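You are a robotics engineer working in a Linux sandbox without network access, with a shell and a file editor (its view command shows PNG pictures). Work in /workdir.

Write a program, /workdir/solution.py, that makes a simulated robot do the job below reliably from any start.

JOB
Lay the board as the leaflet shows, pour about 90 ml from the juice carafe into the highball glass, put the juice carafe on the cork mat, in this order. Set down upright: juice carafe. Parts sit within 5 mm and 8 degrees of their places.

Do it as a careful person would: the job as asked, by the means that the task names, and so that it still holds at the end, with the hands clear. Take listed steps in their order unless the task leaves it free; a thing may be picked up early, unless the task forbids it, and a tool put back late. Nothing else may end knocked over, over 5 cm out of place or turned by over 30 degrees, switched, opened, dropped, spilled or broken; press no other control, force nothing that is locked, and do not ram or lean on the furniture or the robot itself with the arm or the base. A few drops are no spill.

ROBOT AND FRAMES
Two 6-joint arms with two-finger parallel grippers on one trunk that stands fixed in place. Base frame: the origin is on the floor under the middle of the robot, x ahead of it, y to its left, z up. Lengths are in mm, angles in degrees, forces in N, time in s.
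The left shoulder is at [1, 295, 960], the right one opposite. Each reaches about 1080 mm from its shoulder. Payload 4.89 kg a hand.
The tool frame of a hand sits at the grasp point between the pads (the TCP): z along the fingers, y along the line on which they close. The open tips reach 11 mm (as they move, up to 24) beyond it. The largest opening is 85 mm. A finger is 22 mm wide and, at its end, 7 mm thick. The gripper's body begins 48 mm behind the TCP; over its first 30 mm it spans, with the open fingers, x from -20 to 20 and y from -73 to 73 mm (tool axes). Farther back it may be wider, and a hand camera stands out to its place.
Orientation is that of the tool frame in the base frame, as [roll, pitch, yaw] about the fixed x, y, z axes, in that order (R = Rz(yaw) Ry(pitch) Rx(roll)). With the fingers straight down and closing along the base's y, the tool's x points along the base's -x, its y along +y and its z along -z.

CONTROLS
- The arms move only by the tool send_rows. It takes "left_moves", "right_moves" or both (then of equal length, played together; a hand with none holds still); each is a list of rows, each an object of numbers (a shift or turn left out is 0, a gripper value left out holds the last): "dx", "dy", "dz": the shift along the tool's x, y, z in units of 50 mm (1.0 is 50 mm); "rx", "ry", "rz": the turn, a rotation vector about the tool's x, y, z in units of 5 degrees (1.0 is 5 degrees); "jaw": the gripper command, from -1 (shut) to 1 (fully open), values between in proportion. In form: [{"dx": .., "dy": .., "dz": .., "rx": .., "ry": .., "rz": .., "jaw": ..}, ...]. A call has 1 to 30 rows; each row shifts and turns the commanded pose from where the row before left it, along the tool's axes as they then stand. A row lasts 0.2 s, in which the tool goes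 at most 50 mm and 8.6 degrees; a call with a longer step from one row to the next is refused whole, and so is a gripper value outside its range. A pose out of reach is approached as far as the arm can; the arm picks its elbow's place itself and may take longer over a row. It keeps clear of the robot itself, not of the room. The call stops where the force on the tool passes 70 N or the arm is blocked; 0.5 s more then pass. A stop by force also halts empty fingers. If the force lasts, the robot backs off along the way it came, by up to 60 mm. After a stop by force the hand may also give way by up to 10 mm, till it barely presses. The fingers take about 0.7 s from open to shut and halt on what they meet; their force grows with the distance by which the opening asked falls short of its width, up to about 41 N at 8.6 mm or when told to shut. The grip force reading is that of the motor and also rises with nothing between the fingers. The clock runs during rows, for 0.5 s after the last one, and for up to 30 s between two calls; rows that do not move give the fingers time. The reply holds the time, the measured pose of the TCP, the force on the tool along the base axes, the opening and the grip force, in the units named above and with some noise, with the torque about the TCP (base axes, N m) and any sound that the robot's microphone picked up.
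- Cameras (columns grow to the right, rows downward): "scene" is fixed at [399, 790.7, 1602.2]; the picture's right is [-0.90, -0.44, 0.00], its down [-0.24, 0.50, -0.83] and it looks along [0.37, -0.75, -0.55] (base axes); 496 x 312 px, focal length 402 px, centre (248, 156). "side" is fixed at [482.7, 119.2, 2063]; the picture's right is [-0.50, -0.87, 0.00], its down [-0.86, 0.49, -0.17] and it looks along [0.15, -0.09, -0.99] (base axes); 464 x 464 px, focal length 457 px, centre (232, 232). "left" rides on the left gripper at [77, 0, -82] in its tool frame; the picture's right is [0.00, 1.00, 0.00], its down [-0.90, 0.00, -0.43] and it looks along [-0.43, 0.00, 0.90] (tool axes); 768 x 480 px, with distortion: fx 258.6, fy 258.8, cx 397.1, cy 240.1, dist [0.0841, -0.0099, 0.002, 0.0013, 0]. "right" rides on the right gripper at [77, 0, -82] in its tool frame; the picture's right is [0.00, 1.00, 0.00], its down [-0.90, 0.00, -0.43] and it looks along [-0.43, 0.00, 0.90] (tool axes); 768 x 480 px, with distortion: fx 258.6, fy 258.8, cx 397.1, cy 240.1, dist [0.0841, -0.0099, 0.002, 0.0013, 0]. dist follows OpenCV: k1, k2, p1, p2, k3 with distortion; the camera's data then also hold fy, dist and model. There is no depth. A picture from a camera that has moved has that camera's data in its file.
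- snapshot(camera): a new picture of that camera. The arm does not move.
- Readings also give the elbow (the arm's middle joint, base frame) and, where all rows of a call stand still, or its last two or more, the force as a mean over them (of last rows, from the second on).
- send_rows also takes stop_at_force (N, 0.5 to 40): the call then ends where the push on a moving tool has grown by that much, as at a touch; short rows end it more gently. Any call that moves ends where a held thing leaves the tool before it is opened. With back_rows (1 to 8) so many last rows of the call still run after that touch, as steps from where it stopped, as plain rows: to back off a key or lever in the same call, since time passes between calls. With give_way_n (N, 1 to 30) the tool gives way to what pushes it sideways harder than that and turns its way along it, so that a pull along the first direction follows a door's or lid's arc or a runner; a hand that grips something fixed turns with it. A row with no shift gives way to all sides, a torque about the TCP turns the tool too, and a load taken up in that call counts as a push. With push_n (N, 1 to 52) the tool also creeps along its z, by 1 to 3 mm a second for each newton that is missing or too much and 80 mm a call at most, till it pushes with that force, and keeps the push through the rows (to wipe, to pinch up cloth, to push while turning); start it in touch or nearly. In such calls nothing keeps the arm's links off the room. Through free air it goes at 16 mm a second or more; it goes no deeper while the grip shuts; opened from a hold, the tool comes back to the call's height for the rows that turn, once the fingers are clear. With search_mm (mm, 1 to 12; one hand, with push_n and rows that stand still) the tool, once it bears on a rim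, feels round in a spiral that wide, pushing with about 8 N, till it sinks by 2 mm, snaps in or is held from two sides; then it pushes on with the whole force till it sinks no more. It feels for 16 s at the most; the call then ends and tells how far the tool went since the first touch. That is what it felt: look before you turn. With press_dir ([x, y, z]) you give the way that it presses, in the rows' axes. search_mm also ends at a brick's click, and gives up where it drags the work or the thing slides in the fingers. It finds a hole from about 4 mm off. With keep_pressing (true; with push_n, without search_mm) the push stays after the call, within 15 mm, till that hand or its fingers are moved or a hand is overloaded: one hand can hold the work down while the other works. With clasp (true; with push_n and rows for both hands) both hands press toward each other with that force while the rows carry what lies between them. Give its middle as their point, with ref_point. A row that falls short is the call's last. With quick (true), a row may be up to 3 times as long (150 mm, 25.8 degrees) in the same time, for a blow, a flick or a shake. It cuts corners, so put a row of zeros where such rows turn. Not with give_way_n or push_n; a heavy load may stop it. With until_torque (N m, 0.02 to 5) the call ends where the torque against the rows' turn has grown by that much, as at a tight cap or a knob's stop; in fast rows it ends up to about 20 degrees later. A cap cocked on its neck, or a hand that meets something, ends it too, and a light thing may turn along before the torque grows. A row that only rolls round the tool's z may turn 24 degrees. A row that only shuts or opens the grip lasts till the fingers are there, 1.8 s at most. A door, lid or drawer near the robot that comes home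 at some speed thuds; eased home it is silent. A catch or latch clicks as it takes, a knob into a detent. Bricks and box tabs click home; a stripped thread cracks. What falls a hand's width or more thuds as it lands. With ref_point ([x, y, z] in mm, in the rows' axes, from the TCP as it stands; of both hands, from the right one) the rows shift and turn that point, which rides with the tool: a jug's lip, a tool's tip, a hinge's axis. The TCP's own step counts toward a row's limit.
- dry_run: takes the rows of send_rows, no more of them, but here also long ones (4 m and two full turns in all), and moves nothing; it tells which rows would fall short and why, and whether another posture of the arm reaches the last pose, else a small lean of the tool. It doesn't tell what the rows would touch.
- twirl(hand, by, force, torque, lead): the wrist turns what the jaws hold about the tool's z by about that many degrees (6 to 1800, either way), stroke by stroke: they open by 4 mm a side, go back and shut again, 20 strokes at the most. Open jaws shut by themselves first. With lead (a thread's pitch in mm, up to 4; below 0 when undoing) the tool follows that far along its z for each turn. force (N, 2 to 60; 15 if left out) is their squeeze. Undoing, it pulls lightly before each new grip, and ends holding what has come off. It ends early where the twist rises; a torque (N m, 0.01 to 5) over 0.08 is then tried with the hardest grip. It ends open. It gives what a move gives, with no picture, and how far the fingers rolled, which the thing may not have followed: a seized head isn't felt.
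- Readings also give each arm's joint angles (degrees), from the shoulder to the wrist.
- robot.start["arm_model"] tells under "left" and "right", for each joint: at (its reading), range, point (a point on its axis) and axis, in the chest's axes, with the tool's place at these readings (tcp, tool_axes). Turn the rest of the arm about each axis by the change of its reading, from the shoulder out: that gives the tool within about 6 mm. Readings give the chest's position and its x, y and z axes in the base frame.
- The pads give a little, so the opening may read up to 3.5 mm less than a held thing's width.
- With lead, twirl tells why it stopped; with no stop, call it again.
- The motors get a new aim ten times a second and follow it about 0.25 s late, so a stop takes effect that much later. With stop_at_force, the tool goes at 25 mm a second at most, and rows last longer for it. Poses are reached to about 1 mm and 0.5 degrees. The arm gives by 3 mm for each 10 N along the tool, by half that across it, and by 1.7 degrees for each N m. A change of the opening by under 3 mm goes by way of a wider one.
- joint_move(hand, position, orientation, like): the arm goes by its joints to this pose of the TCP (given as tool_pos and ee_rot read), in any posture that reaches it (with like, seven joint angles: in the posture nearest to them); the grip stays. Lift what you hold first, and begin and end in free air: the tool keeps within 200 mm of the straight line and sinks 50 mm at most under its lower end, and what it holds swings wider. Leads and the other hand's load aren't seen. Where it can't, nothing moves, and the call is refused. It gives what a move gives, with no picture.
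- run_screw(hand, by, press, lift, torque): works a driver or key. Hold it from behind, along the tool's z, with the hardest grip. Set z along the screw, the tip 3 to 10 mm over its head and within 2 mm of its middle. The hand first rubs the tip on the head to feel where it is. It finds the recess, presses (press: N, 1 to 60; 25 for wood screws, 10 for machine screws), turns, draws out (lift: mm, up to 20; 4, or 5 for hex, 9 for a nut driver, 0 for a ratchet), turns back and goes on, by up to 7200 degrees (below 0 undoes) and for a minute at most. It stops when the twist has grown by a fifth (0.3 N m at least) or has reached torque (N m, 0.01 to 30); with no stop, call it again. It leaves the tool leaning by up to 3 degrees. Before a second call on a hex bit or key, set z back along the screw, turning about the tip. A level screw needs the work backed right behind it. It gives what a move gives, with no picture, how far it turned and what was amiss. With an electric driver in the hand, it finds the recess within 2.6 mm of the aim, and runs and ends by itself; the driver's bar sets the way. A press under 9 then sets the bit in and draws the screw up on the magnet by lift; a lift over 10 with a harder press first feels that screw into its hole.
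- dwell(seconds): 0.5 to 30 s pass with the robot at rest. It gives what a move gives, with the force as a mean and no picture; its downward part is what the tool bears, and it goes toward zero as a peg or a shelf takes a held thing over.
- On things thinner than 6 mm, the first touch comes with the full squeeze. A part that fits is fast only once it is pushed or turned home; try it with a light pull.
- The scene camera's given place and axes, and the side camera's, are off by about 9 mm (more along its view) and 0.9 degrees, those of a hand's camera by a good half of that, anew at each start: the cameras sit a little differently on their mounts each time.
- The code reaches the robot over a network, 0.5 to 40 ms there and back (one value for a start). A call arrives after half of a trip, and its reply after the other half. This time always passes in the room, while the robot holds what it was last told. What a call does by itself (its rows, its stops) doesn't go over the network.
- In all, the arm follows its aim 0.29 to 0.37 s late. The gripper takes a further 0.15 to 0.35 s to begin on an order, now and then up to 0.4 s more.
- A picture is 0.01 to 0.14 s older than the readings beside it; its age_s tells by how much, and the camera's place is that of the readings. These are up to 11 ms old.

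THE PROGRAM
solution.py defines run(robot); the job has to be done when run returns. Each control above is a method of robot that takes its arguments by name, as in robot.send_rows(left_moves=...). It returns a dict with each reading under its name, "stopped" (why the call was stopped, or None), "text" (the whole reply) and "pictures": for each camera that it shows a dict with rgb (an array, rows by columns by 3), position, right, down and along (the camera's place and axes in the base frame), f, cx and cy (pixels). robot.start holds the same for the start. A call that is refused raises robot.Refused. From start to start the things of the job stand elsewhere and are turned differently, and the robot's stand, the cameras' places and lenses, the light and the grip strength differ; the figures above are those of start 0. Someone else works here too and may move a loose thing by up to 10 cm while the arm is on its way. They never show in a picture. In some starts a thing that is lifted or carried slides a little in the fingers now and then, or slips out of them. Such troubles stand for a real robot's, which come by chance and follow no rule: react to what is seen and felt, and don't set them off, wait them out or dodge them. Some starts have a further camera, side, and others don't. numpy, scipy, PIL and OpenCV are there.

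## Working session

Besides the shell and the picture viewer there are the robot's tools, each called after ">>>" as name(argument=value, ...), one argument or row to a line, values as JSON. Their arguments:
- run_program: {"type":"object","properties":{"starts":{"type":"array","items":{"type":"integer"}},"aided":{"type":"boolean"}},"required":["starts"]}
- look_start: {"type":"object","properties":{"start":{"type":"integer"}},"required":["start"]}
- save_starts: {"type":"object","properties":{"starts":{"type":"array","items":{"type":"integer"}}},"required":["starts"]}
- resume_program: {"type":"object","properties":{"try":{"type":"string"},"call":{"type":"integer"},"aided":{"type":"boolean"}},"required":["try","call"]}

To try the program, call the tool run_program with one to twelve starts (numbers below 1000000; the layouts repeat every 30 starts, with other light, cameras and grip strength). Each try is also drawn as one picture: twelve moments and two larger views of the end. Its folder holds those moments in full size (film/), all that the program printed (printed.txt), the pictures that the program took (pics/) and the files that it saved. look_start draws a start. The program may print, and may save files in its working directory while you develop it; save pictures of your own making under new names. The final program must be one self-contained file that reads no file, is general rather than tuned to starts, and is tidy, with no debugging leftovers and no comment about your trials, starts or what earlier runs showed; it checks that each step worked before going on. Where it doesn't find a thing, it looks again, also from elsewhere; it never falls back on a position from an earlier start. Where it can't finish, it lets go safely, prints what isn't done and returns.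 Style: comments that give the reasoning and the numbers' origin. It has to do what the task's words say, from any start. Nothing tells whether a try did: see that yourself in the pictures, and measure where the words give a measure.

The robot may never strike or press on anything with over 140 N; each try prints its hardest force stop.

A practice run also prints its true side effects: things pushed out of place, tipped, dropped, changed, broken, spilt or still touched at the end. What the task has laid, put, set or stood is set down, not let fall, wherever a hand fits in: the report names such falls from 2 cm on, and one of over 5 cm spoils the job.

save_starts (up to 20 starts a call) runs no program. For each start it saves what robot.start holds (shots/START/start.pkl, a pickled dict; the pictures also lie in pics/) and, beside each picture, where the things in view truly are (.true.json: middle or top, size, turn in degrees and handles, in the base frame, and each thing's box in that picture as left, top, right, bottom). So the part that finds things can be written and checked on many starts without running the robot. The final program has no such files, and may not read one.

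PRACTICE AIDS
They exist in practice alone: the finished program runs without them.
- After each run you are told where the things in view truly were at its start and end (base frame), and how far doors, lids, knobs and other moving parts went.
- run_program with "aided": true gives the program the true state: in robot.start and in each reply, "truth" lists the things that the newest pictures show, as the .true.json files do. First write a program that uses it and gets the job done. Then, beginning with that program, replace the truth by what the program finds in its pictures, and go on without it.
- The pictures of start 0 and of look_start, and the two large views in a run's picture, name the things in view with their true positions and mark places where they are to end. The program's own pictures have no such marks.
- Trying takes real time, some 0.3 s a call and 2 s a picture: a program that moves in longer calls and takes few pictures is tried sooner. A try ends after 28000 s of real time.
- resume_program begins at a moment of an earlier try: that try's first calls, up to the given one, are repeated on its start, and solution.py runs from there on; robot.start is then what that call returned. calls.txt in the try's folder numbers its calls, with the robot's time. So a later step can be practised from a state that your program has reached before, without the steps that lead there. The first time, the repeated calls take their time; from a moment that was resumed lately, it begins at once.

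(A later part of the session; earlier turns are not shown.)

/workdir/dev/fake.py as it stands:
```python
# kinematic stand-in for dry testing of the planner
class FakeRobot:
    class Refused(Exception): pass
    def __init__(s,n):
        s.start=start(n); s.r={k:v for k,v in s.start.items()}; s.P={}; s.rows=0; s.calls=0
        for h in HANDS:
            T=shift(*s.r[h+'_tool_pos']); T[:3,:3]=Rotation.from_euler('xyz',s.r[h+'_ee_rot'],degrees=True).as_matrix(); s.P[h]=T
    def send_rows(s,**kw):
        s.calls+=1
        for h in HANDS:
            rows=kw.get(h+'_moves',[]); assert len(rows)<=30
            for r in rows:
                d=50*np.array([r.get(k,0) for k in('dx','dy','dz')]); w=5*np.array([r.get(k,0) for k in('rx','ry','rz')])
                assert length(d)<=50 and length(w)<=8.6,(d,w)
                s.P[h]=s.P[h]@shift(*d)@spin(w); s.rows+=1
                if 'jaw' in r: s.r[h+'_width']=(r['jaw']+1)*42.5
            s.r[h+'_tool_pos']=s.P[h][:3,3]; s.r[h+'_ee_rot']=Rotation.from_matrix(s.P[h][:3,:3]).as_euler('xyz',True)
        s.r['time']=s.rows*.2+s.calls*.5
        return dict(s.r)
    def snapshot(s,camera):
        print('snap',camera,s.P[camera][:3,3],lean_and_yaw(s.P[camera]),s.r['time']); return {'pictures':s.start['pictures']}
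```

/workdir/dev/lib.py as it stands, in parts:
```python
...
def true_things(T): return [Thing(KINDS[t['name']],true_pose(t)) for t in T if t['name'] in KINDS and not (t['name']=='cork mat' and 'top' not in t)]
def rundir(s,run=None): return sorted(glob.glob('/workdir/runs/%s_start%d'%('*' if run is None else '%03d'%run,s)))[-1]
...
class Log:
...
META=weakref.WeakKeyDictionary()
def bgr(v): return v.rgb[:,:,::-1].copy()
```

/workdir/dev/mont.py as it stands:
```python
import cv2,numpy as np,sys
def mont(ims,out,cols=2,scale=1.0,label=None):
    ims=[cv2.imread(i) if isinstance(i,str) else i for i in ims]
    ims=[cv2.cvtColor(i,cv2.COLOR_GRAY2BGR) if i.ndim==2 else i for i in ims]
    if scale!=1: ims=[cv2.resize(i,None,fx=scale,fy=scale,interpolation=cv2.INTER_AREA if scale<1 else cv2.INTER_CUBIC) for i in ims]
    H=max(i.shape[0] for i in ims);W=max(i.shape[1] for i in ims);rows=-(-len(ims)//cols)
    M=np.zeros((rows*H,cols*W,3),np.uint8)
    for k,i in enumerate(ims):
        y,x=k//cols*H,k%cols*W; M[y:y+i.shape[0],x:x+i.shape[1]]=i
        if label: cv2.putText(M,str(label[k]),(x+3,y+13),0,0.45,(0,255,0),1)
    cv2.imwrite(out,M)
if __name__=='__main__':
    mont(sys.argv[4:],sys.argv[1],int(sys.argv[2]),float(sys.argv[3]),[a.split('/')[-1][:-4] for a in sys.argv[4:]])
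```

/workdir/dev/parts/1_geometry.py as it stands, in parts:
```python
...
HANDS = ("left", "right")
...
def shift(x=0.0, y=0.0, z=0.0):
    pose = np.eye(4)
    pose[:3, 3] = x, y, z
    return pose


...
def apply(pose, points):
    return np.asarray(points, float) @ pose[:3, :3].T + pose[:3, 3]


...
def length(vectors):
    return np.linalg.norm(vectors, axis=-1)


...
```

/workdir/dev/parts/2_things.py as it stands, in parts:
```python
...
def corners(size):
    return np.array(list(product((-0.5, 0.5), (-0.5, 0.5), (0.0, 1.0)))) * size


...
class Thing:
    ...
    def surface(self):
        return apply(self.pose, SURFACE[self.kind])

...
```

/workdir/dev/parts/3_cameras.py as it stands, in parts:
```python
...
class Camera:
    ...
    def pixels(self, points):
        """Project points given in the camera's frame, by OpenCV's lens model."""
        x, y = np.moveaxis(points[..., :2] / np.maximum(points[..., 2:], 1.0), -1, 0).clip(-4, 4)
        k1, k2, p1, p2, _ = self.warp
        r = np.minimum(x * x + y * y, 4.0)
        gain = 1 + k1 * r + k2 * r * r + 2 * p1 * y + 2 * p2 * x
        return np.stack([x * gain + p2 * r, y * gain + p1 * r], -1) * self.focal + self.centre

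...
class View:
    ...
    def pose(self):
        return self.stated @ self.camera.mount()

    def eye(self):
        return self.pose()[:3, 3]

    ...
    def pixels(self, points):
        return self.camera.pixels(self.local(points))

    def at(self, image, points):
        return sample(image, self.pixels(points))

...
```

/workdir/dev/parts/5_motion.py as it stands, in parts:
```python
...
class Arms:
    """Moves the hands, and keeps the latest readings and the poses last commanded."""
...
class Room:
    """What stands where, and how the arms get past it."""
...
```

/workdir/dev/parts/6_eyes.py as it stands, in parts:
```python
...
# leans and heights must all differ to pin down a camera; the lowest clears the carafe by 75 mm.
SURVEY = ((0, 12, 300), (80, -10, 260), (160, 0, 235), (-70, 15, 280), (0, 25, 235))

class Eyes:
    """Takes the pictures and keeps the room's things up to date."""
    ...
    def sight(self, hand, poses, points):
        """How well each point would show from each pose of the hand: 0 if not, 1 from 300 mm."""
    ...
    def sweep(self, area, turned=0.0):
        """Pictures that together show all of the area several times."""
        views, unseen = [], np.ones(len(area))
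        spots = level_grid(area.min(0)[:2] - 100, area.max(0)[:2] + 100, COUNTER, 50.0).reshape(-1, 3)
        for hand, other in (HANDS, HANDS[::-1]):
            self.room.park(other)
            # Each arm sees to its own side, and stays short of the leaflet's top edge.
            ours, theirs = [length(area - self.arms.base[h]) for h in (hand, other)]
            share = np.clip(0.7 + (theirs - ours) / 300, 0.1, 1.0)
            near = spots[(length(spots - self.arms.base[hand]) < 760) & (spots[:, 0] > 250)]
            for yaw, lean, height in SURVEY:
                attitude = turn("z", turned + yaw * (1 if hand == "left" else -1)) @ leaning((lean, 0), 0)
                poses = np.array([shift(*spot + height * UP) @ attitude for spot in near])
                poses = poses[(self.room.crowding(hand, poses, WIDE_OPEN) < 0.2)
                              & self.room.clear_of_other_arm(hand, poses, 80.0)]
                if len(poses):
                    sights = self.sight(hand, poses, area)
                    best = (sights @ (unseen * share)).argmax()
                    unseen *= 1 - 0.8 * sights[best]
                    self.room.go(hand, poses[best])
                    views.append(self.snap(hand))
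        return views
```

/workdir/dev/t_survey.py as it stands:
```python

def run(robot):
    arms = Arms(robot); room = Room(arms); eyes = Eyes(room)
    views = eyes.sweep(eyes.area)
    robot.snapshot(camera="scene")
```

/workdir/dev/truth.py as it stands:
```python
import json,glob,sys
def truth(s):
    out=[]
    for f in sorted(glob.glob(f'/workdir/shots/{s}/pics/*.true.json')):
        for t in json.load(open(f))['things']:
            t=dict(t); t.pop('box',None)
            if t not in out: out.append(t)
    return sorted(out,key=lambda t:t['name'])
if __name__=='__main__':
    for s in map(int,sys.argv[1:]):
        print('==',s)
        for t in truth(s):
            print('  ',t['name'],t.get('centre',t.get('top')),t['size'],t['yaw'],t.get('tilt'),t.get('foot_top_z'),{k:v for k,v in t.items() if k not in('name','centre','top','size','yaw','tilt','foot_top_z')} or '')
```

View /workdir/v/a.png

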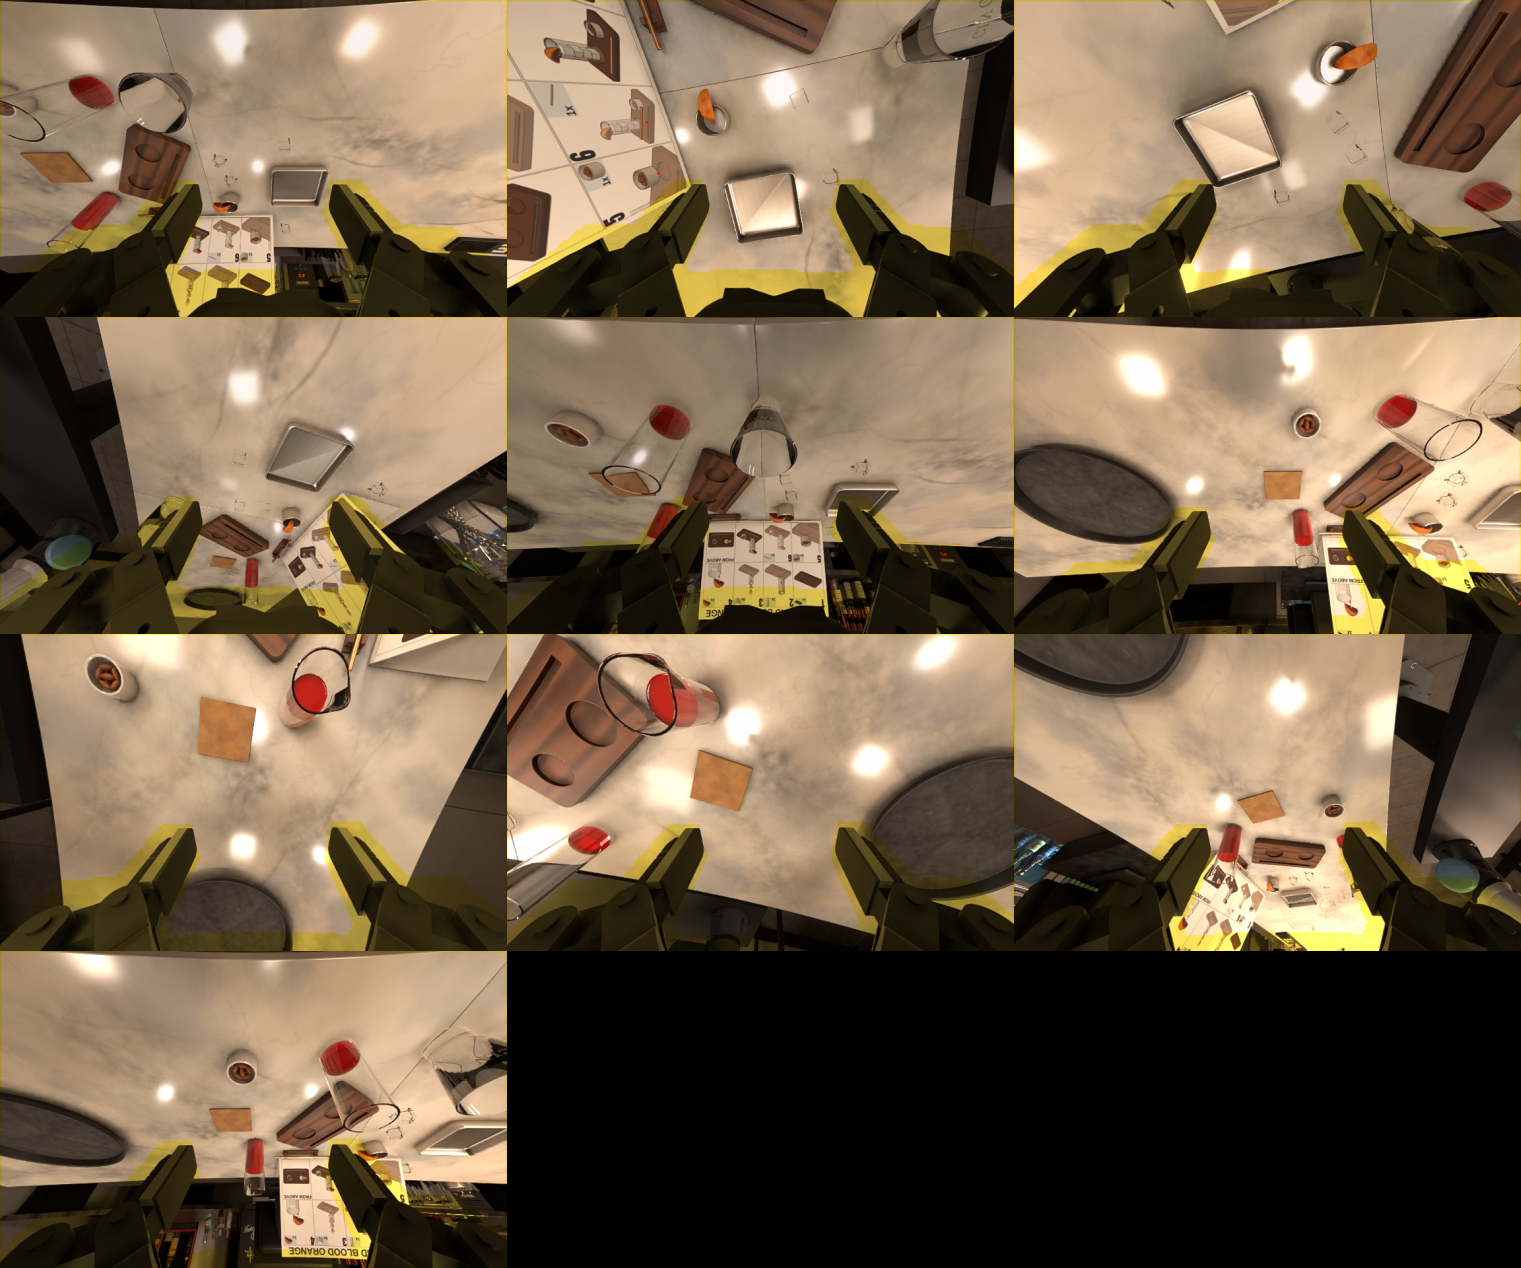

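```bash
cd /workdir; sed -i "s/        print('snap',camera.*; return/        s.seen=getattr(s,'seen',[])+[(camera,s.P[camera])]; return/" dev/fake.py
cat > /tmp/cov.py <<'E'
exec(open('/workdir/dev/lib.py').read()); exec(open('/workdir/dev/fake.py').read())
src=open('/workdir/dev/parts/6_eyes.py').read()
for sig,share,dec_ in ((1e9,.7,.8),(400,1.,.8),(320,1.,.8),(320,1.,.95)):
    exec(src.replace("np.ones(len(area))",f"np.exp(-(length(area - area.mean(0)) / {sig}) ** 2)").replace("0.7 + (",f"{share} + (").replace("0.8 * s",f"{dec_} * s"))
    R={}
    for s in range(0,30,2):
        r=FakeRobot(s); eyes=Eyes(Room(Arms(r))); eyes.sweep(eyes.area); T=true_things(truth(s))
        P=np.array([t.surface().mean(0) for t in T])
        S=np.vstack([eyes.sight(h,np.array([p for g,p in r.seen if g==h]),P) for h in HANDS])
        for t,c in zip(T,S.T): R.setdefault(t.kind,[]).append(c.sum())
    print(sig,share,dec_,{k:(round(min(v),1).item(),round(np.median(v),1).item()) for k,v in R.items()})
E
python3 /tmp/cov.py
```

```text
1000000000.0 0.7 0.8 {'ramekin': (0.6, 1.7), 'straw': (0.1, 0.6), 'mat': (1.3, 1.8), 'glass': (1.0, 1.7), 'carafe': (0.3, 1.7), 'cube': (0.2, 1.7), 'wedge': (0.6, 1.8), 'tumbler': (0.6, 1.4), 'board': (0.7, 1.1)}
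400 1.0 0.8 {'ramekin': (1.1, 2.3), 'straw': (1.0, 1.6), 'mat': (1.1, 2.3), 'glass': (0.4, 1.8), 'carafe': (1.2, 1.8), 'cube': (0.0, 1.8), 'wedge': (1.5, 2.2), 'tumbler': (0.2, 1.9), 'board': (2.2, 2.7)}
320 1.0 0.8 {'ramekin': (0.5, 2.2), 'straw': (1.2, 1.8), 'mat': (1.1, 2.5), 'glass': (0.1, 1.9), 'carafe': (1.2, 2.2), 'cube': (0.0, 1.7), 'wedge': (1.6, 2.3), 'tumbler': (0.3, 2.0), 'board': (2.2, 3.3)}
320 1.0 0.95 {'ramekin': (0.5, 2.0), 'straw': (0.9, 1.9), 'mat': (0.8, 2.1), 'glass': (0.3, 1.4), 'carafe': (0.6, 2.2), 'cube': (0.0, 1.8), 'wedge': (1.5, 2.3), 'tumbler': (0.9, 1.9), 'board': (2.2, 2.7)}
```

```bash
cd /workdir; python3 - <<'E'
p='dev/parts/6_eyes.py'
s=open(p).read()
s=s.replace("(160, 0, 235), (-70, 15, 280), (0, 25, 235))","(160, 0, 235), (30, 20, 235), (-70, 10, 280), (0, 0, 260))")
s=s.replace("        views, unseen = [], np.ones(len(area))\n","        views, unseen = [], np.exp(-(length(area - area.mean(0)) / 450) ** 2)   # most in the middle\n")
s=s.replace("0.7 + (","1 + (").replace("0.8 * s","0.9 * s")
open(p,'w').write(s)
E
sed -i 's/^for sig,share,dec_ in .*/for sig,share,dec_ in ((0,0,0),):/; s/range(0,30,2)/range(30)/' /tmp/cov.py; echo "print([ (i//4,round(c,2)) for i,c in enumerate(R['cube']) if c<.6])" >> /tmp/cov.py; python3 /tmp/cov.py; cat dev/parts/*.py dev/t_survey.py dev/logtail.py > solution.py
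```

```text
0 0 0 {'ramekin': (0.8, 2.4), 'straw': (1.1, 1.6), 'mat': (1.5, 2.7), 'glass': (0.7, 2.6), 'carafe': (0.9, 2.8), 'cube': (0.2, 2.1), 'wedge': (1.2, 2.2), 'tumbler': (1.4, 2.8), 'board': (1.6, 2.4)}
[(0, np.float64(0.16)), (1, np.float64(0.32)), (3, np.float64(0.35)), (6, np.float64(0.27)), (16, np.float64(0.45)), (21, np.float64(0.28))]
```

>>> run_program(
  starts=[60,61,62,63,64,65,66,67,71,73,76,81],
  aided=true,
)

```text
start 60: the program ran to its end; ended at 64 s after 39 calls; force stops 0; side effects: none; picture: runs/012_start60/film.png
truly, at the start (base frame, mm): serving board middle [723.0, -27.0, 956.0], turned 149.0 degrees; highball glass middle [522.0, -51.0, 1017.0], turned 94.0 degrees; large ice cube middle [687.0, 155.0, 959.0], turned -164.0 degrees; large ice cube middle [1006.0, 347.0, 959.0], turned 108.0 degrees; large ice cube middle [643.0, 320.0, 959.0], turned 91.0 degrees; large ice cube middle [761.0, 176.0, 959.0], turned 111.0 degrees; notched orange wedge middle [848.0, 139.0, 983.0], turned -93.0 degrees; almond ramekin middle [540.0, -216.0, 962.0], turned -157.0 degrees; copper straw middle [908.0, -49.0, 965.0], turned -89.0 degrees; juice carafe middle [840.0, -203.0, 1018.0], turned 65.0 degrees; cork mat top [720.0, -260.0, 950.0], turned -90.0 degrees; rocks glass middle [510.0, 110.0, 1002.0], turned -79.0 degrees
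truly, at the end (base frame, mm): serving board middle [723.0, -27.0, 956.0], turned 149.0 degrees; highball glass middle [522.0, -51.0, 1017.0], turned 94.0 degrees; large ice cube middle [687.0, 155.0, 959.0], turned -164.0 degrees; large ice cube middle [1006.0, 347.0, 959.0], turned 108.0 degrees; large ice cube middle [643.0, 320.0, 959.0], turned 91.0 degrees; large ice cube middle [761.0, 176.0, 959.0], turned 111.0 degrees; notched orange wedge middle [848.0, 139.0, 983.0], turned -93.0 degrees; almond ramekin middle [540.0, -216.0, 962.0], turned -157.0 degrees; copper straw middle [908.0, -49.0, 965.0], turned -89.0 degrees; juice carafe middle [840.0, -203.0, 1018.0], turned 65.0 degrees; cork mat top [720.0, -260.0, 950.0], turned -90.0 degrees; cork mat middle [720.0, -260.0, 948.0], turned -90.0 degrees; rocks glass middle [510.0, 110.0, 1002.0], turned -79.0 degrees
real 53 cpu 3 sim 64 calls 40

start 61: the program ran to its end; ended at 68 s after 39 calls; force stops 0; side effects: none; picture: runs/012_start61/film.png
truly, at the start (base frame, mm): serving board middle [713.0, 92.0, 956.0], turned -102.0 degrees; highball glass middle [542.0, -187.0, 1017.0], turned 90.0 degrees; large ice cube middle [982.0, 288.0, 959.0], turned -131.0 degrees; large ice cube middle [561.0, 357.0, 959.0], turned -172.0 degrees; large ice cube middle [737.0, 260.0, 959.0], turned 86.0 degrees; large ice cube middle [571.0, 270.0, 959.0], turned 127.0 degrees; notched orange wedge middle [851.0, 170.0, 983.0], turned -102.0 degrees; almond ramekin middle [589.0, -398.0, 962.0], turned 164.0 degrees; copper straw middle [865.0, -32.0, 965.0], turned -85.0 degrees; juice carafe middle [741.0, -95.0, 1018.0], turned -41.0 degrees; cork mat top [720.0, -260.0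, 950.0], turned -90.0 degrees; rocks glass middle [510.0, 110.0, 1002.0], turned -79.0 degrees
truly, at the end (base frame, mm): serving board middle [713.0, 92.0, 956.0], turned -102.0 degrees; highball glass middle [542.0, -187.0, 1017.0], turned 90.0 degrees; large ice cube middle [982.0, 288.0, 959.0], turned -131.0 degrees; large ice cube middle [561.0, 357.0, 959.0], turned -172.0 degrees; large ice cube middle [737.0, 260.0, 959.0], turned 86.0 degrees; large ice cube middle [571.0, 270.0, 959.0], turned 127.0 degrees; notched orange wedge middle [851.0, 170.0, 983.0], turned -102.0 degrees; almond ramekin middle [589.0, -398.0, 962.0], turned 164.0 degrees; copper straw middle [865.0, -32.0, 965.0], turned -85.0 degrees; juice carafe middle [741.0, -95.0, 1018.0], turned -41.0 degrees; cork mat top [720.0, -260.0, 950.0], turned -90.0 degrees; rocks glass middle [510.0, 110.0, 1002.0], turned -79.0 degrees; cork mat middle [720.0, -260.0, 948.0], turned -90.0 degrees; straw rest middle [865.0, -32.0, 955.0], turned -85.0 degrees
real 53 cpu 3 sim 68 calls 40

start 62: the program ran to its end; ended at 65 s after 39 calls; force stops 0; side effects: none; picture: runs/012_start62/film.png
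truly, at the start (base frame, mm): serving board middle [663.0, -40.0, 956.0], turned 91.0 degrees; highball glass middle [532.0, -517.0, 1017.0], turned 52.0 degrees; large ice cube middle [767.0, 64.0, 959.0], turned 153.0 degrees; large ice cube middle [970.0, 142.0, 959.0], turned -63.0 degrees; large ice cube middle [955.0, 259.0, 959.0], turned -68.0 degrees; large ice cube middle [761.0, 208.0, 963.0], turned 114.0 degrees; notched orange wedge middle [841.0, 92.0, 951.0], turned 1.0 degrees; almond ramekin middle [808.0, -46.0, 962.0], turned -128.0 degrees; copper straw middle [803.0, -211.0, 965.0], turned -53.0 degrees; juice carafe middle [634.0, -296.0, 1018.0], turned -176.0 degrees; cork mat top [720.0, -410.0, 950.0], turned -90.0 degrees; rocks glass middle [510.0, -40.0, 1002.0], turned -79.0 degrees
truly, at the end (base frame, mm): serving board middle [663.0, -40.0, 956.0], turned 91.0 degrees; highball glass middle [532.0, -517.0, 1017.0], turned 52.0 degrees; large ice cube middle [767.0, 64.0, 959.0], turned 153.0 degrees; large ice cube middle [970.0, 142.0, 959.0], turned -63.0 degrees; large ice cube middle [955.0, 259.0, 959.0], turned -68.0 degrees; large ice cube middle [761.0, 208.0, 963.0], turned 114.0 degrees; notched orange wedge middle [841.0, 92.0, 951.0], turned 1.0 degrees; almond ramekin middle [808.0, -46.0, 962.0], turned -128.0 degrees; copper straw middle [803.0, -211.0, 965.0], turned -53.0 degrees; juice carafe middle [634.0, -296.0, 1018.0], turned -176.0 degrees; cork mat top [720.0, -410.0, 950.0], turned -90.0 degrees; rocks glass middle [510.0, -40.0, 1002.0], turned -79.0 degrees; cork mat middle [720.0, -410.0, 948.0], turned -90.0 degrees; straw rest middle [803.0, -211.0, 955.0], turned -53.0 degrees
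real 53 cpu 3 sim 65 calls 40

start 63: the program ran to its end; ended at 64 s after 39 calls; force stops 0; side effects: none; picture: runs/012_start63/film.png
truly, at the start (base frame, mm): serving board middle [714.0, 6.0, 956.0], turned -179.0 degrees; highball glass middle [555.0, -392.0, 1017.0], turned 35.0 degrees; large ice cube middle [967.0, 211.0, 959.0], turned 144.0 degrees; large ice cube middle [748.0, 241.0, 959.0], turned 55.0 degrees; large ice cube middle [740.0, 164.0, 959.0], turned 100.0 degrees; large ice cube middle [655.0, 401.0, 959.0], turned 64.0 degrees; notched orange wedge middle [832.0, 139.0, 983.0], turned -104.0 degrees; almond ramekin middle [888.0, -229.0, 962.0], turned 123.0 degrees; copper straw middle [890.0, 10.0, 965.0], turned -81.0 degrees; juice carafe middle [607.0, -177.0, 1018.0], turned 150.0 degrees; cork mat top [720.0, -260.0, 950.0], turned -90.0 degrees; rocks glass middle [510.0, 110.0, 1002.0], turned -79.0 degrees
truly, at the end (base frame, mm): serving board middle [714.0, 6.0, 956.0], turned -179.0 degrees; highball glass middle [555.0, -392.0, 1017.0], turned 35.0 degrees; large ice cube middle [967.0, 211.0, 959.0], turned 144.0 degrees; large ice cube middle [748.0, 241.0, 959.0], turned 55.0 degrees; large ice cube middle [740.0, 164.0, 959.0], turned 100.0 degrees; large ice cube middle [655.0, 401.0, 959.0], turned 64.0 degrees; notched orange wedge middle [832.0, 139.0, 983.0], turned -104.0 degrees; almond ramekin middle [888.0, -229.0, 962.0], turned 123.0 degrees; copper straw middle [890.0, 10.0, 965.0], turned -81.0 degrees; juice carafe middle [607.0, -177.0, 1018.0], turned 150.0 degrees; cork mat top [720.0, -260.0, 950.0], turned -90.0 degrees; cork mat middle [720.0, -260.0,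 948.0], turned -90.0 degrees; rocks glass middle [510.0, 110.0, 1002.0], turned -79.0 degrees
real 53 cpu 3 sim 64 calls 40

start 64: the program ran to its end; ended at 65 s after 39 calls; force stops 0; side effects: none; picture: runs/012_start64/film.png
truly, at the start (base frame, mm): serving board middle [727.0, 25.0, 956.0], turned -168.0 degrees; highball glass middle [475.0, -174.0, 1017.0], turned 15.0 degrees; large ice cube middle [707.0, 177.0, 959.0], turned -125.0 degrees; large ice cube middle [849.0, 248.0, 959.0], turned 92.0 degrees; large ice cube middle [719.0, 236.0, 959.0], turned -23.0 degrees; large ice cube middle [608.0, 313.0, 959.0], turned -47.0 degrees; notched orange wedge middle [833.0, 159.0, 951.0], turned -111.0 degrees; almond ramekin middle [634.0, -154.0, 962.0], turned -177.0 degrees; copper straw middle [890.0, 30.0, 965.0], turned -90.0 degrees; juice carafe middle [757.0, -122.0, 1018.0], turned 71.0 degrees; cork mat top [720.0, -260.0, 950.0], turned -90.0 degrees; rocks glass middle [510.0, 110.0, 1002.0], turned -79.0 degrees
truly, at the end (base frame, mm): serving board middle [727.0, 25.0, 956.0], turned -168.0 degrees; highball glass middle [475.0, -174.0, 1017.0], turned 15.0 degrees; large ice cube middle [707.0, 177.0, 959.0], turned -125.0 degrees; large ice cube middle [849.0, 248.0, 959.0], turned 92.0 degrees; large ice cube middle [719.0, 236.0, 959.0], turned -23.0 degrees; large ice cube middle [608.0, 313.0, 959.0], turned -47.0 degrees; notched orange wedge middle [833.0, 159.0, 951.0], turned -111.0 degrees; almond ramekin middle [634.0, -154.0, 962.0], turned -177.0 degrees; copper straw middle [890.0, 30.0, 965.0], turned -90.0 degrees; juice carafe middle [757.0, -122.0, 1018.0], turned 71.0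 degrees; cork mat top [720.0, -260.0, 950.0], turned -90.0 degrees; cork mat middle [720.0, -260.0, 948.0], turned -90.0 degrees; rocks glass middle [510.0, 110.0, 1002.0], turned -79.0 degrees
real 54 cpu 3 sim 65 calls 40

start 65: the program ran to its end; ended at 65 s after 39 calls; force stops 0; side effects: none; picture: runs/012_start65/film.png
truly, at the start (base frame, mm): serving board middle [770.0, -12.0, 956.0], turned -99.0 degrees; highball glass middle [630.0, -26.0, 1017.0], turned -112.0 degrees; large ice cube middle [756.0, 227.0, 959.0], turned 48.0 degrees; large ice cube middle [544.0, 213.0, 959.0], turned 130.0 degrees; large ice cube middle [634.0, 298.0, 959.0], turned -88.0 degrees; large ice cube middle [638.0, 214.0, 959.0], turned 49.0 degrees; notched orange wedge middle [858.0, 172.0, 983.0], turned -79.0 degrees; almond ramekin middle [509.0, -239.0, 962.0], turned -96.0 degrees; copper straw middle [917.0, 60.0, 965.0], turned -86.0 degrees; juice carafe middle [606.0, -128.0, 1018.0], turned -53.0 degrees; cork mat top [720.0, -260.0, 950.0], turned -90.0 degrees; rocks glass middle [510.0, 110.0, 1002.0], turned -79.0 degrees
truly, at the end (base frame, mm): serving board middle [770.0, -12.0, 956.0], turned -99.0 degrees; highball glass middle [630.0, -26.0, 1017.0], turned -112.0 degrees; large ice cube middle [756.0, 227.0, 959.0], turned 48.0 degrees; large ice cube middle [544.0, 213.0, 959.0], turned 130.0 degrees; large ice cube middle [634.0, 298.0, 959.0], turned -88.0 degrees; large ice cube middle [638.0, 214.0, 959.0], turned 49.0 degrees; notched orange wedge middle [858.0, 172.0, 983.0], turned -79.0 degrees; almond ramekin middle [509.0, -239.0, 962.0], turned -96.0 degrees; copper straw middle [917.0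, 60.0, 965.0], turned -86.0 degrees; juice carafe middle [606.0, -128.0, 1018.0], turned -53.0 degrees; cork mat top [720.0, -260.0, 950.0], turned -90.0 degrees; cork mat middle [720.0, -260.0, 948.0], turned -90.0 degrees; rocks glass middle [510.0, 110.0, 1002.0], turned -79.0 degrees
real 52 cpu 2 sim 65 calls 40

start 66: the program ran to its end; ended at 67 s after 39 calls; force stops 0; side effects: none; picture: runs/012_start66/film.png
truly, at the start (base frame, mm): serving board middle [735.0, -77.0, 956.0], turned -79.0 degrees; highball glass middle [477.0, -128.0, 1017.0], turned -147.0 degrees; large ice cube middle [559.0, 273.0, 959.0], turned -145.0 degrees; large ice cube middle [674.0, 145.0, 959.0], turned -3.0 degrees; large ice cube middle [593.0, 210.0, 959.0], turned 128.0 degrees; large ice cube middle [984.0, 274.0, 959.0], turned -133.0 degrees; notched orange wedge middle [894.0, 179.0, 951.0], turned 93.0 degrees; almond ramekin middle [571.0, -259.0, 962.0], turned -180.0 degrees; copper straw middle [861.0, -93.0, 965.0], turned -93.0 degrees; juice carafe middle [582.0, -105.0, 1018.0], turned -63.0 degrees; cork mat top [720.0, -310.0, 950.0], turned -90.0 degrees; rocks glass middle [510.0, 60.0, 1002.0], turned -79.0 degrees
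truly, at the end (base frame, mm): serving board middle [735.0, -77.0, 956.0], turned -79.0 degrees; highball glass middle [477.0, -128.0, 1017.0], turned -147.0 degrees; large ice cube middle [559.0, 273.0, 959.0], turned -145.0 degrees; large ice cube middle [674.0, 145.0, 959.0], turned -3.0 degrees; large ice cube middle [593.0, 210.0, 959.0], turned 128.0 degrees; large ice cube middle [984.0, 274.0, 959.0], turned -133.0 degrees; notched orange wedge middle [894.0, 179.0, 951.0], turned 93.0 degrees; almond ramekin middle [571.0, -259.0, 962.0], turned -180.0 degrees; copper straw middle [861.0, -93.0, 965.0], turned -93.0 degrees; juice carafe middle [582.0, -105.0, 1018.0], turned -63.0 degrees; cork mat top [720.0, -310.0, 950.0], turned -90.0 degrees; rocks glass middle [510.0, 60.0, 1002.0], turned -79.0 degrees; cork mat middle [720.0, -310.0, 948.0], turned -90.0 degrees; straw rest middle [861.0, -93.0, 955.0], turned -93.0 degrees
real 53 cpu 2 sim 66 calls 40

start 67: the program ran to its end; ended at 65 s after 39 calls; force stops 0; side effects: none; picture: runs/012_start67/film.png
truly, at the start (base frame, mm): serving board middle [772.0, -196.0, 956.0], turned -90.0 degrees; highball glass middle [508.0, -516.0, 1017.0], turned -80.0 degrees; large ice cube middle [626.0, 42.0, 959.0], turned -49.0 degrees; large ice cube middle [735.0, 72.0, 959.0], turned -158.0 degrees; large ice cube middle [841.0, 94.0, 959.0], turned -75.0 degrees; large ice cube middle [498.0, -219.0, 959.0], turned 157.0 degrees; notched orange wedge middle [818.0, 3.0, 983.0], turned -60.0 degrees; almond ramekin middle [873.0, -417.0, 962.0], turned 6.0 degrees; copper straw middle [882.0, -117.0, 965.0], turned -98.0 degrees; juice carafe middle [574.0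, -306.0, 1018.0], turned 151.0 degrees; cork mat top [720.0, -410.0, 950.0], turned -90.0 degrees; rocks glass middle [510.0, -40.0, 1002.0], turned -79.0 degrees
truly, at the end (base frame, mm): serving board middle [772.0, -196.0, 956.0], turned -90.0 degrees; highball glass middle [508.0, -516.0, 1017.0], turned -80.0 degrees; large ice cube middle [626.0, 42.0, 959.0], turned -49.0 degrees; large ice cube middle [735.0, 72.0, 959.0], turned -158.0 degrees; large ice cube middle [841.0, 94.0, 959.0], turned -75.0 degrees; large ice cube middle [498.0, -219.0, 959.0], turned 157.0 degrees; notched orange wedge middle [818.0, 3.0, 983.0], turned -60.0 degrees; almond ramekin middle [873.0, -417.0, 962.0], turned 6.0 degrees; copper straw middle [882.0, -117.0, 965.0], turned -98.0 degrees; juice carafe middle [574.0, -306.0, 1018.0], turned 151.0 degrees; cork mat top [720.0, -410.0, 950.0], turned -90.0 degrees; cork mat middle [720.0, -410.0, 948.0], turned -90.0 degrees; rocks glass middle [510.0, -40.0, 1002.0], turned -79.0 degrees
real 51 cpu 3 sim 65 calls 40

start 71: the program ran to its end; ended at 65 s after 39 calls; force stops 0; side effects: none; picture: runs/012_start71/film.png
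truly, at the start (base frame, mm): serving board middle [752.0, 2.0, 956.0], turned -96.0 degrees; highball glass middle [565.0, -230.0, 1017.0], turned -84.0 degrees; large ice cube middle [743.0, 224.0, 959.0], turned -26.0 degrees; large ice cube middle [496.0, 274.0, 959.0], turned 95.0 degrees; large ice cube middle [656.0, 281.0, 959.0], turned 112.0 degrees; large ice cube middle [522.0, -10.0, 959.0], turned 126.0 degrees; notched orange wedge middle [881.0, 208.0, 960.0], turned -47.0 degrees; almond ramekin middle [452.0, -80.0, 962.0], turned -13.0 degrees; copper straw middle [896.0, -2.0, 965.0], turned -76.0 degrees; juice carafe middle [598.0, -23.0, 1018.0], turned -95.0 degrees; cork mat top [720.0, -260.0, 950.0], turned -90.0 degrees; rocks glass middle [510.0, 110.0, 1002.0], turned -79.0 degrees
truly, at the end (base frame, mm): serving board middle [752.0, 2.0, 956.0], turned -96.0 degrees; highball glass middle [565.0, -230.0, 1017.0], turned -84.0 degrees; large ice cube middle [743.0, 224.0, 959.0], turned -26.0 degrees; large ice cube middle [496.0, 274.0, 959.0], turned 95.0 degrees; large ice cube middle [656.0, 281.0, 959.0], turned 112.0 degrees; large ice cube middle [522.0, -10.0, 959.0], turned 126.0 degrees; notched orange wedge middle [881.0, 208.0, 960.0], turned -47.0 degrees; almond ramekin middle [452.0, -80.0, 962.0], turned -13.0 degrees; copper straw middle [896.0, -2.0, 965.0], turned -76.0 degrees; juice carafe middle [598.0, -23.0, 1018.0], turned -95.0 degrees; cork mat top [720.0, -260.0, 950.0], turned -90.0 degrees; cork mat middle [720.0, -260.0, 948.0], turned -90.0 degrees; rocks glass middle [510.0, 110.0, 1002.0], turned -79.0 degrees
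real 54 cpu 2 sim 65 calls 40

start 73: the program ran to its end; ended at 67 s after 39 calls; force stops 0; side effects: none; picture: runs/012_start73/film.png
truly, at the start (base frame, mm): serving board middle [723.0, 106.0, 956.0], turned -177.0 degrees; highball glass middle [607.0, -81.0, 1017.0], turned -56.0 degrees; large ice cube middle [673.0, 273.0, 959.0], turned 29.0 degrees; large ice cube middle [914.0, 476.0, 963.0], turned -25.0 degrees; large ice cube middle [611.0, 215.0, 959.0], turned 62.0 degrees; large ice cube middle [654.0, 488.0, 959.0], turned 0.0 degrees; notched orange wedge middle [815.0, 224.0, 960.0], turned 49.0 degrees; almond ramekin middle [469.0, -111.0, 962.0], turned -3.0 degrees; copper straw middle [903.0, 182.0, 965.0], turned -82.0 degrees; juice carafe middle [887.0, -117.0, 1018.0], turned -119.0 degrees; cork mat top [720.0, -160.0, 950.0], turned -90.0 degrees; rocks glass middle [510.0, 210.0, 1002.0], turned -79.0 degrees
truly, at the end (base frame, mm): serving board middle [723.0, 106.0, 956.0], turned -177.0 degrees; highball glass middle [607.0, -81.0, 1017.0], turned -56.0 degrees; large ice cube middle [673.0, 273.0, 959.0], turned 29.0 degrees; large ice cube middle [914.0, 476.0, 963.0], turned -25.0 degrees; large ice cube middle [611.0, 215.0, 959.0], turned 62.0 degrees; large ice cube middle [654.0, 488.0, 959.0], turned 0.0 degrees; notched orange wedge middle [815.0, 224.0, 960.0], turned 49.0 degrees; almond ramekin middle [469.0, -111.0, 962.0], turned -3.0 degrees; copper straw middle [903.0, 182.0, 965.0], turned -82.0 degrees; juice carafe middle [887.0, -117.0, 1018.0], turned -119.0 degrees; cork mat top [720.0, -160.0, 950.0], turned -90.0 degrees; cork mat middle [720.0, -160.0, 948.0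], turned -90.0 degrees; rocks glass middle [510.0, 210.0, 1002.0], turned -79.0 degrees
real 53 cpu 3 sim 67 calls 40

start 76: the program ran to its end; ended at 78 s after 41 calls; force stops 0; side effects: none; picture: runs/012_start76/film.png
truly, at the start (base frame, mm): serving board middle [610.0, 519.0, 956.0], turned -49.0 degrees; highball glass middle [514.0, 271.0, 1017.0], turned 141.0 degrees; large ice cube middle [436.0, 353.0, 959.0], turned -107.0 degrees; large ice cube middle [581.0, 778.0, 959.0], turned -87.0 degrees; large ice cube middle [400.0, 584.0, 959.0], turned 78.0 degrees; large ice cube middle [240.0, 678.0, 959.0], turned -3.0 degrees; notched orange wedge middle [516.0, 724.0, 983.0], turned -23.0 degrees; almond ramekin middle [659.0, 222.0, 962.0], turned -86.0 degrees; copper straw middle [718.0, 624.0, 965.0], turned -53.0 degrees; juice carafe middle [521.0, 396.0, 1018.0], turned 175.0 degrees; cork mat top [764.0, 325.0, 950.0], turned -45.0 degrees; rocks glass middle [354.0, 438.0, 1002.0], turned -34.0 degrees
truly, at the end (base frame, mm): serving board middle [610.0, 519.0, 956.0], turned -49.0 degrees; highball glass middle [514.0, 271.0, 1017.0], turned 141.0 degrees; large ice cube middle [436.0, 353.0, 959.0], turned -107.0 degrees; large ice cube middle [581.0, 778.0, 959.0], turned -87.0 degrees; large ice cube middle [400.0, 584.0, 959.0], turned 78.0 degrees; large ice cube middle [240.0, 678.0, 959.0], turned -3.0 degrees; notched orange wedge middle [516.0, 724.0, 983.0], turned -23.0 degrees; almond ramekin middle [659.0, 222.0, 962.0], turned -86.0 degrees; copper straw middle [718.0, 624.0, 965.0], turned -53.0 degrees; juice carafe middle [521.0, 396.0, 1018.0], turned 175.0 degrees; cork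 mat top [764.0, 325.0, 950.0], turned -45.0 degrees; rocks glass middle [354.0, 438.0, 1002.0], turned -34.0 degrees; cork mat middle [764.0, 325.0, 948.0], turned -45.0 degrees; garnish cup middle [493.0, 734.0, 965.0], turned -23.0 degrees
real 56 cpu 3 sim 78 calls 42

start 81: the program ran to its end; ended at 64 s after 39 calls; force stops 0; side effects: none; picture: runs/012_start81/film.png
truly, at the start (base frame, mm): serving board middle [718.0, -23.0, 956.0], turned -85.0 degrees; highball glass middle [582.0, -361.0, 1017.0], turned 130.0 degrees; large ice cube middle [822.0, 306.0, 963.0], turned 37.0 degrees; large ice cube middle [922.0, 179.0, 959.0], turned 0.0 degrees; large ice cube middle [1033.0, 250.0, 959.0], turned -27.0 degrees; large ice cube middle [648.0, 166.0, 959.0], turned 152.0 degrees; notched orange wedge middle [845.0, 92.0, 983.0], turned 127.0 degrees; almond ramekin middle [549.0, -221.0, 962.0], turned 53.0 degrees; copper straw middle [833.0, -108.0, 965.0], turned -83.0 degrees; juice carafe middle [697.0, -254.0, 1018.0], turned 21.0 degrees; cork mat top [720.0, -360.0, 950.0], turned -90.0 degrees; rocks glass middle [510.0, 10.0, 1002.0], turned -79.0 degrees
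truly, at the end (base frame, mm): serving board middle [718.0, -23.0, 956.0], turned -85.0 degrees; highball glass middle [582.0, -361.0, 1017.0], turned 130.0 degrees; large ice cube middle [822.0, 306.0, 963.0], turned 37.0 degrees; large ice cube middle [922.0, 179.0, 959.0], turned 0.0 degrees; large ice cube middle [1033.0, 250.0, 959.0], turned -27.0 degrees; large ice cube middle [648.0, 166.0, 959.0], turned 152.0 degrees; notched orange wedge middle [845.0, 92.0, 983.0], turned 127.0 degrees; almond ramekin middle [549.0, -221.0, 962.0], turned 53.0 degrees; copper straw middle [833.0, -108.0, 965.0], turned -83.0 degrees; juice carafe middle [697.0, -254.0, 1018.0], turned 21.0 degrees; cork mat top [720.0, -360.0, 950.0], turned -90.0 degrees; rocks glass middle [510.0, 10.0, 1002.0], turned -79.0 degrees; cork mat middle [720.0, -360.0, 948.0], turned -90.0 degrees; straw rest middle [833.0, -108.0, 955.0], turned -83.0 degrees
real 53 cpu 2 sim 64 calls 40
```

```bash
cd /workdir
python3 - <<'E'
exec(open('/workdir/dev/lib.py').read())
for s in (60, 61, 62, 63, 64, 65, 66, 67, 71, 73, 76, 81):
    t=time.time(); g=Log(rundir(s)); print(s,round(g.res,2),round(time.time()-t),len(g.things),[t for t in META[g.survey[0]]['truth'] if 'leaflet' in t['name']][:s<63])
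E
```

```text
60 0.23 7 16 [{'name': 'drink leaflet', 'centre': [1038.0, 90.0, 1078.0], 'size': [420.0, 193.0, 265.0], 'yaw': -90.0, 'tilt': 0, 'foot_top_z': [945.0, 1210.0]}]
61 0.26 6 16 [{'name': 'drink leaflet', 'centre': [1043.0, 7.0, 1078.0], 'size': [420.0, 193.0, 265.0], 'yaw': -86.0, 'tilt': 0, 'foot_top_z': [945.0, 1210.0]}]
62 0.2 7 16 []
63 0.2 6 16 []
64 0.21 6 16 []
65 0.23 8 16 []
66 0.21 8 16 []
67 0.23 8 16 []
71 0.21 7 16 []
73 0.23 8 16 []
76 0.23 10 16 []
81 0.28 7 16 []
```

```bash
cd /workdir; cat > /tmp/cube.py <<'E'
exec(open('/workdir/dev/lib.py').read())
C=corners([28]*3)-[0,0,14]
E_=np.array([a+(b-a)*t for a,b in combinations(C,2) if length(a-b)<29 for t in np.linspace(.04,.96,12)])
def seen(eye,n=1.31):
    out=[]
    for N in np.vstack([np.eye(3),-np.eye(3)]):
        if eye@N<14: continue
        d=14-E_@N; Q=E_[d>1]; d=d[d>1]; A=Q
        for _ in range(3):
            c=((eye-A)@N)/length(eye-A); A=Q+((1-c/np.sqrt(n*n-1+c*c))*d)[:,None]*N
        H=A+(eye-A)*((14-A@N)/((eye-A)@N))[:,None]
        out.append(A[np.abs(H).max(1)<14.01])
    return np.vstack(out)
ims=[]
for s in (60,62,64,65,67):
    g=Log(rundir(s))
    for t in g.things:
        if t.kind!='cube': continue
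        P=t.pose@shift(z=14); c=P[:3,3]
        vs=sorted([v for v in g.survey if v.at(v.free,t.surface()).min()>.9],key=lambda v:length(v.eye()-c))[:1]
        for v in vs:
            px=v.pixels(c); k=7; M=np.array([[k,0,125-k*px[0]],[0,k,125-k*px[1]]]); im=cv2.warpAffine(bgr(v),M,(250,250),flags=cv2.INTER_CUBIC); im2=im.copy()
            for pts,col in ((E_,(0,200,0)),(seen(apply(np.linalg.inv(P),v.eye())),(0,0,255))):
                for q in (v.pixels(apply(P,pts))-px)*k+125: cv2.circle(im2,tuple(q.round().astype(int).tolist()),1,col,-1)
            ims+=[im,im2]
mont(ims[:24],'/workdir/v/a.png',6,1)
E
python3 /tmp/cube.py
```

```text
(no output)
```

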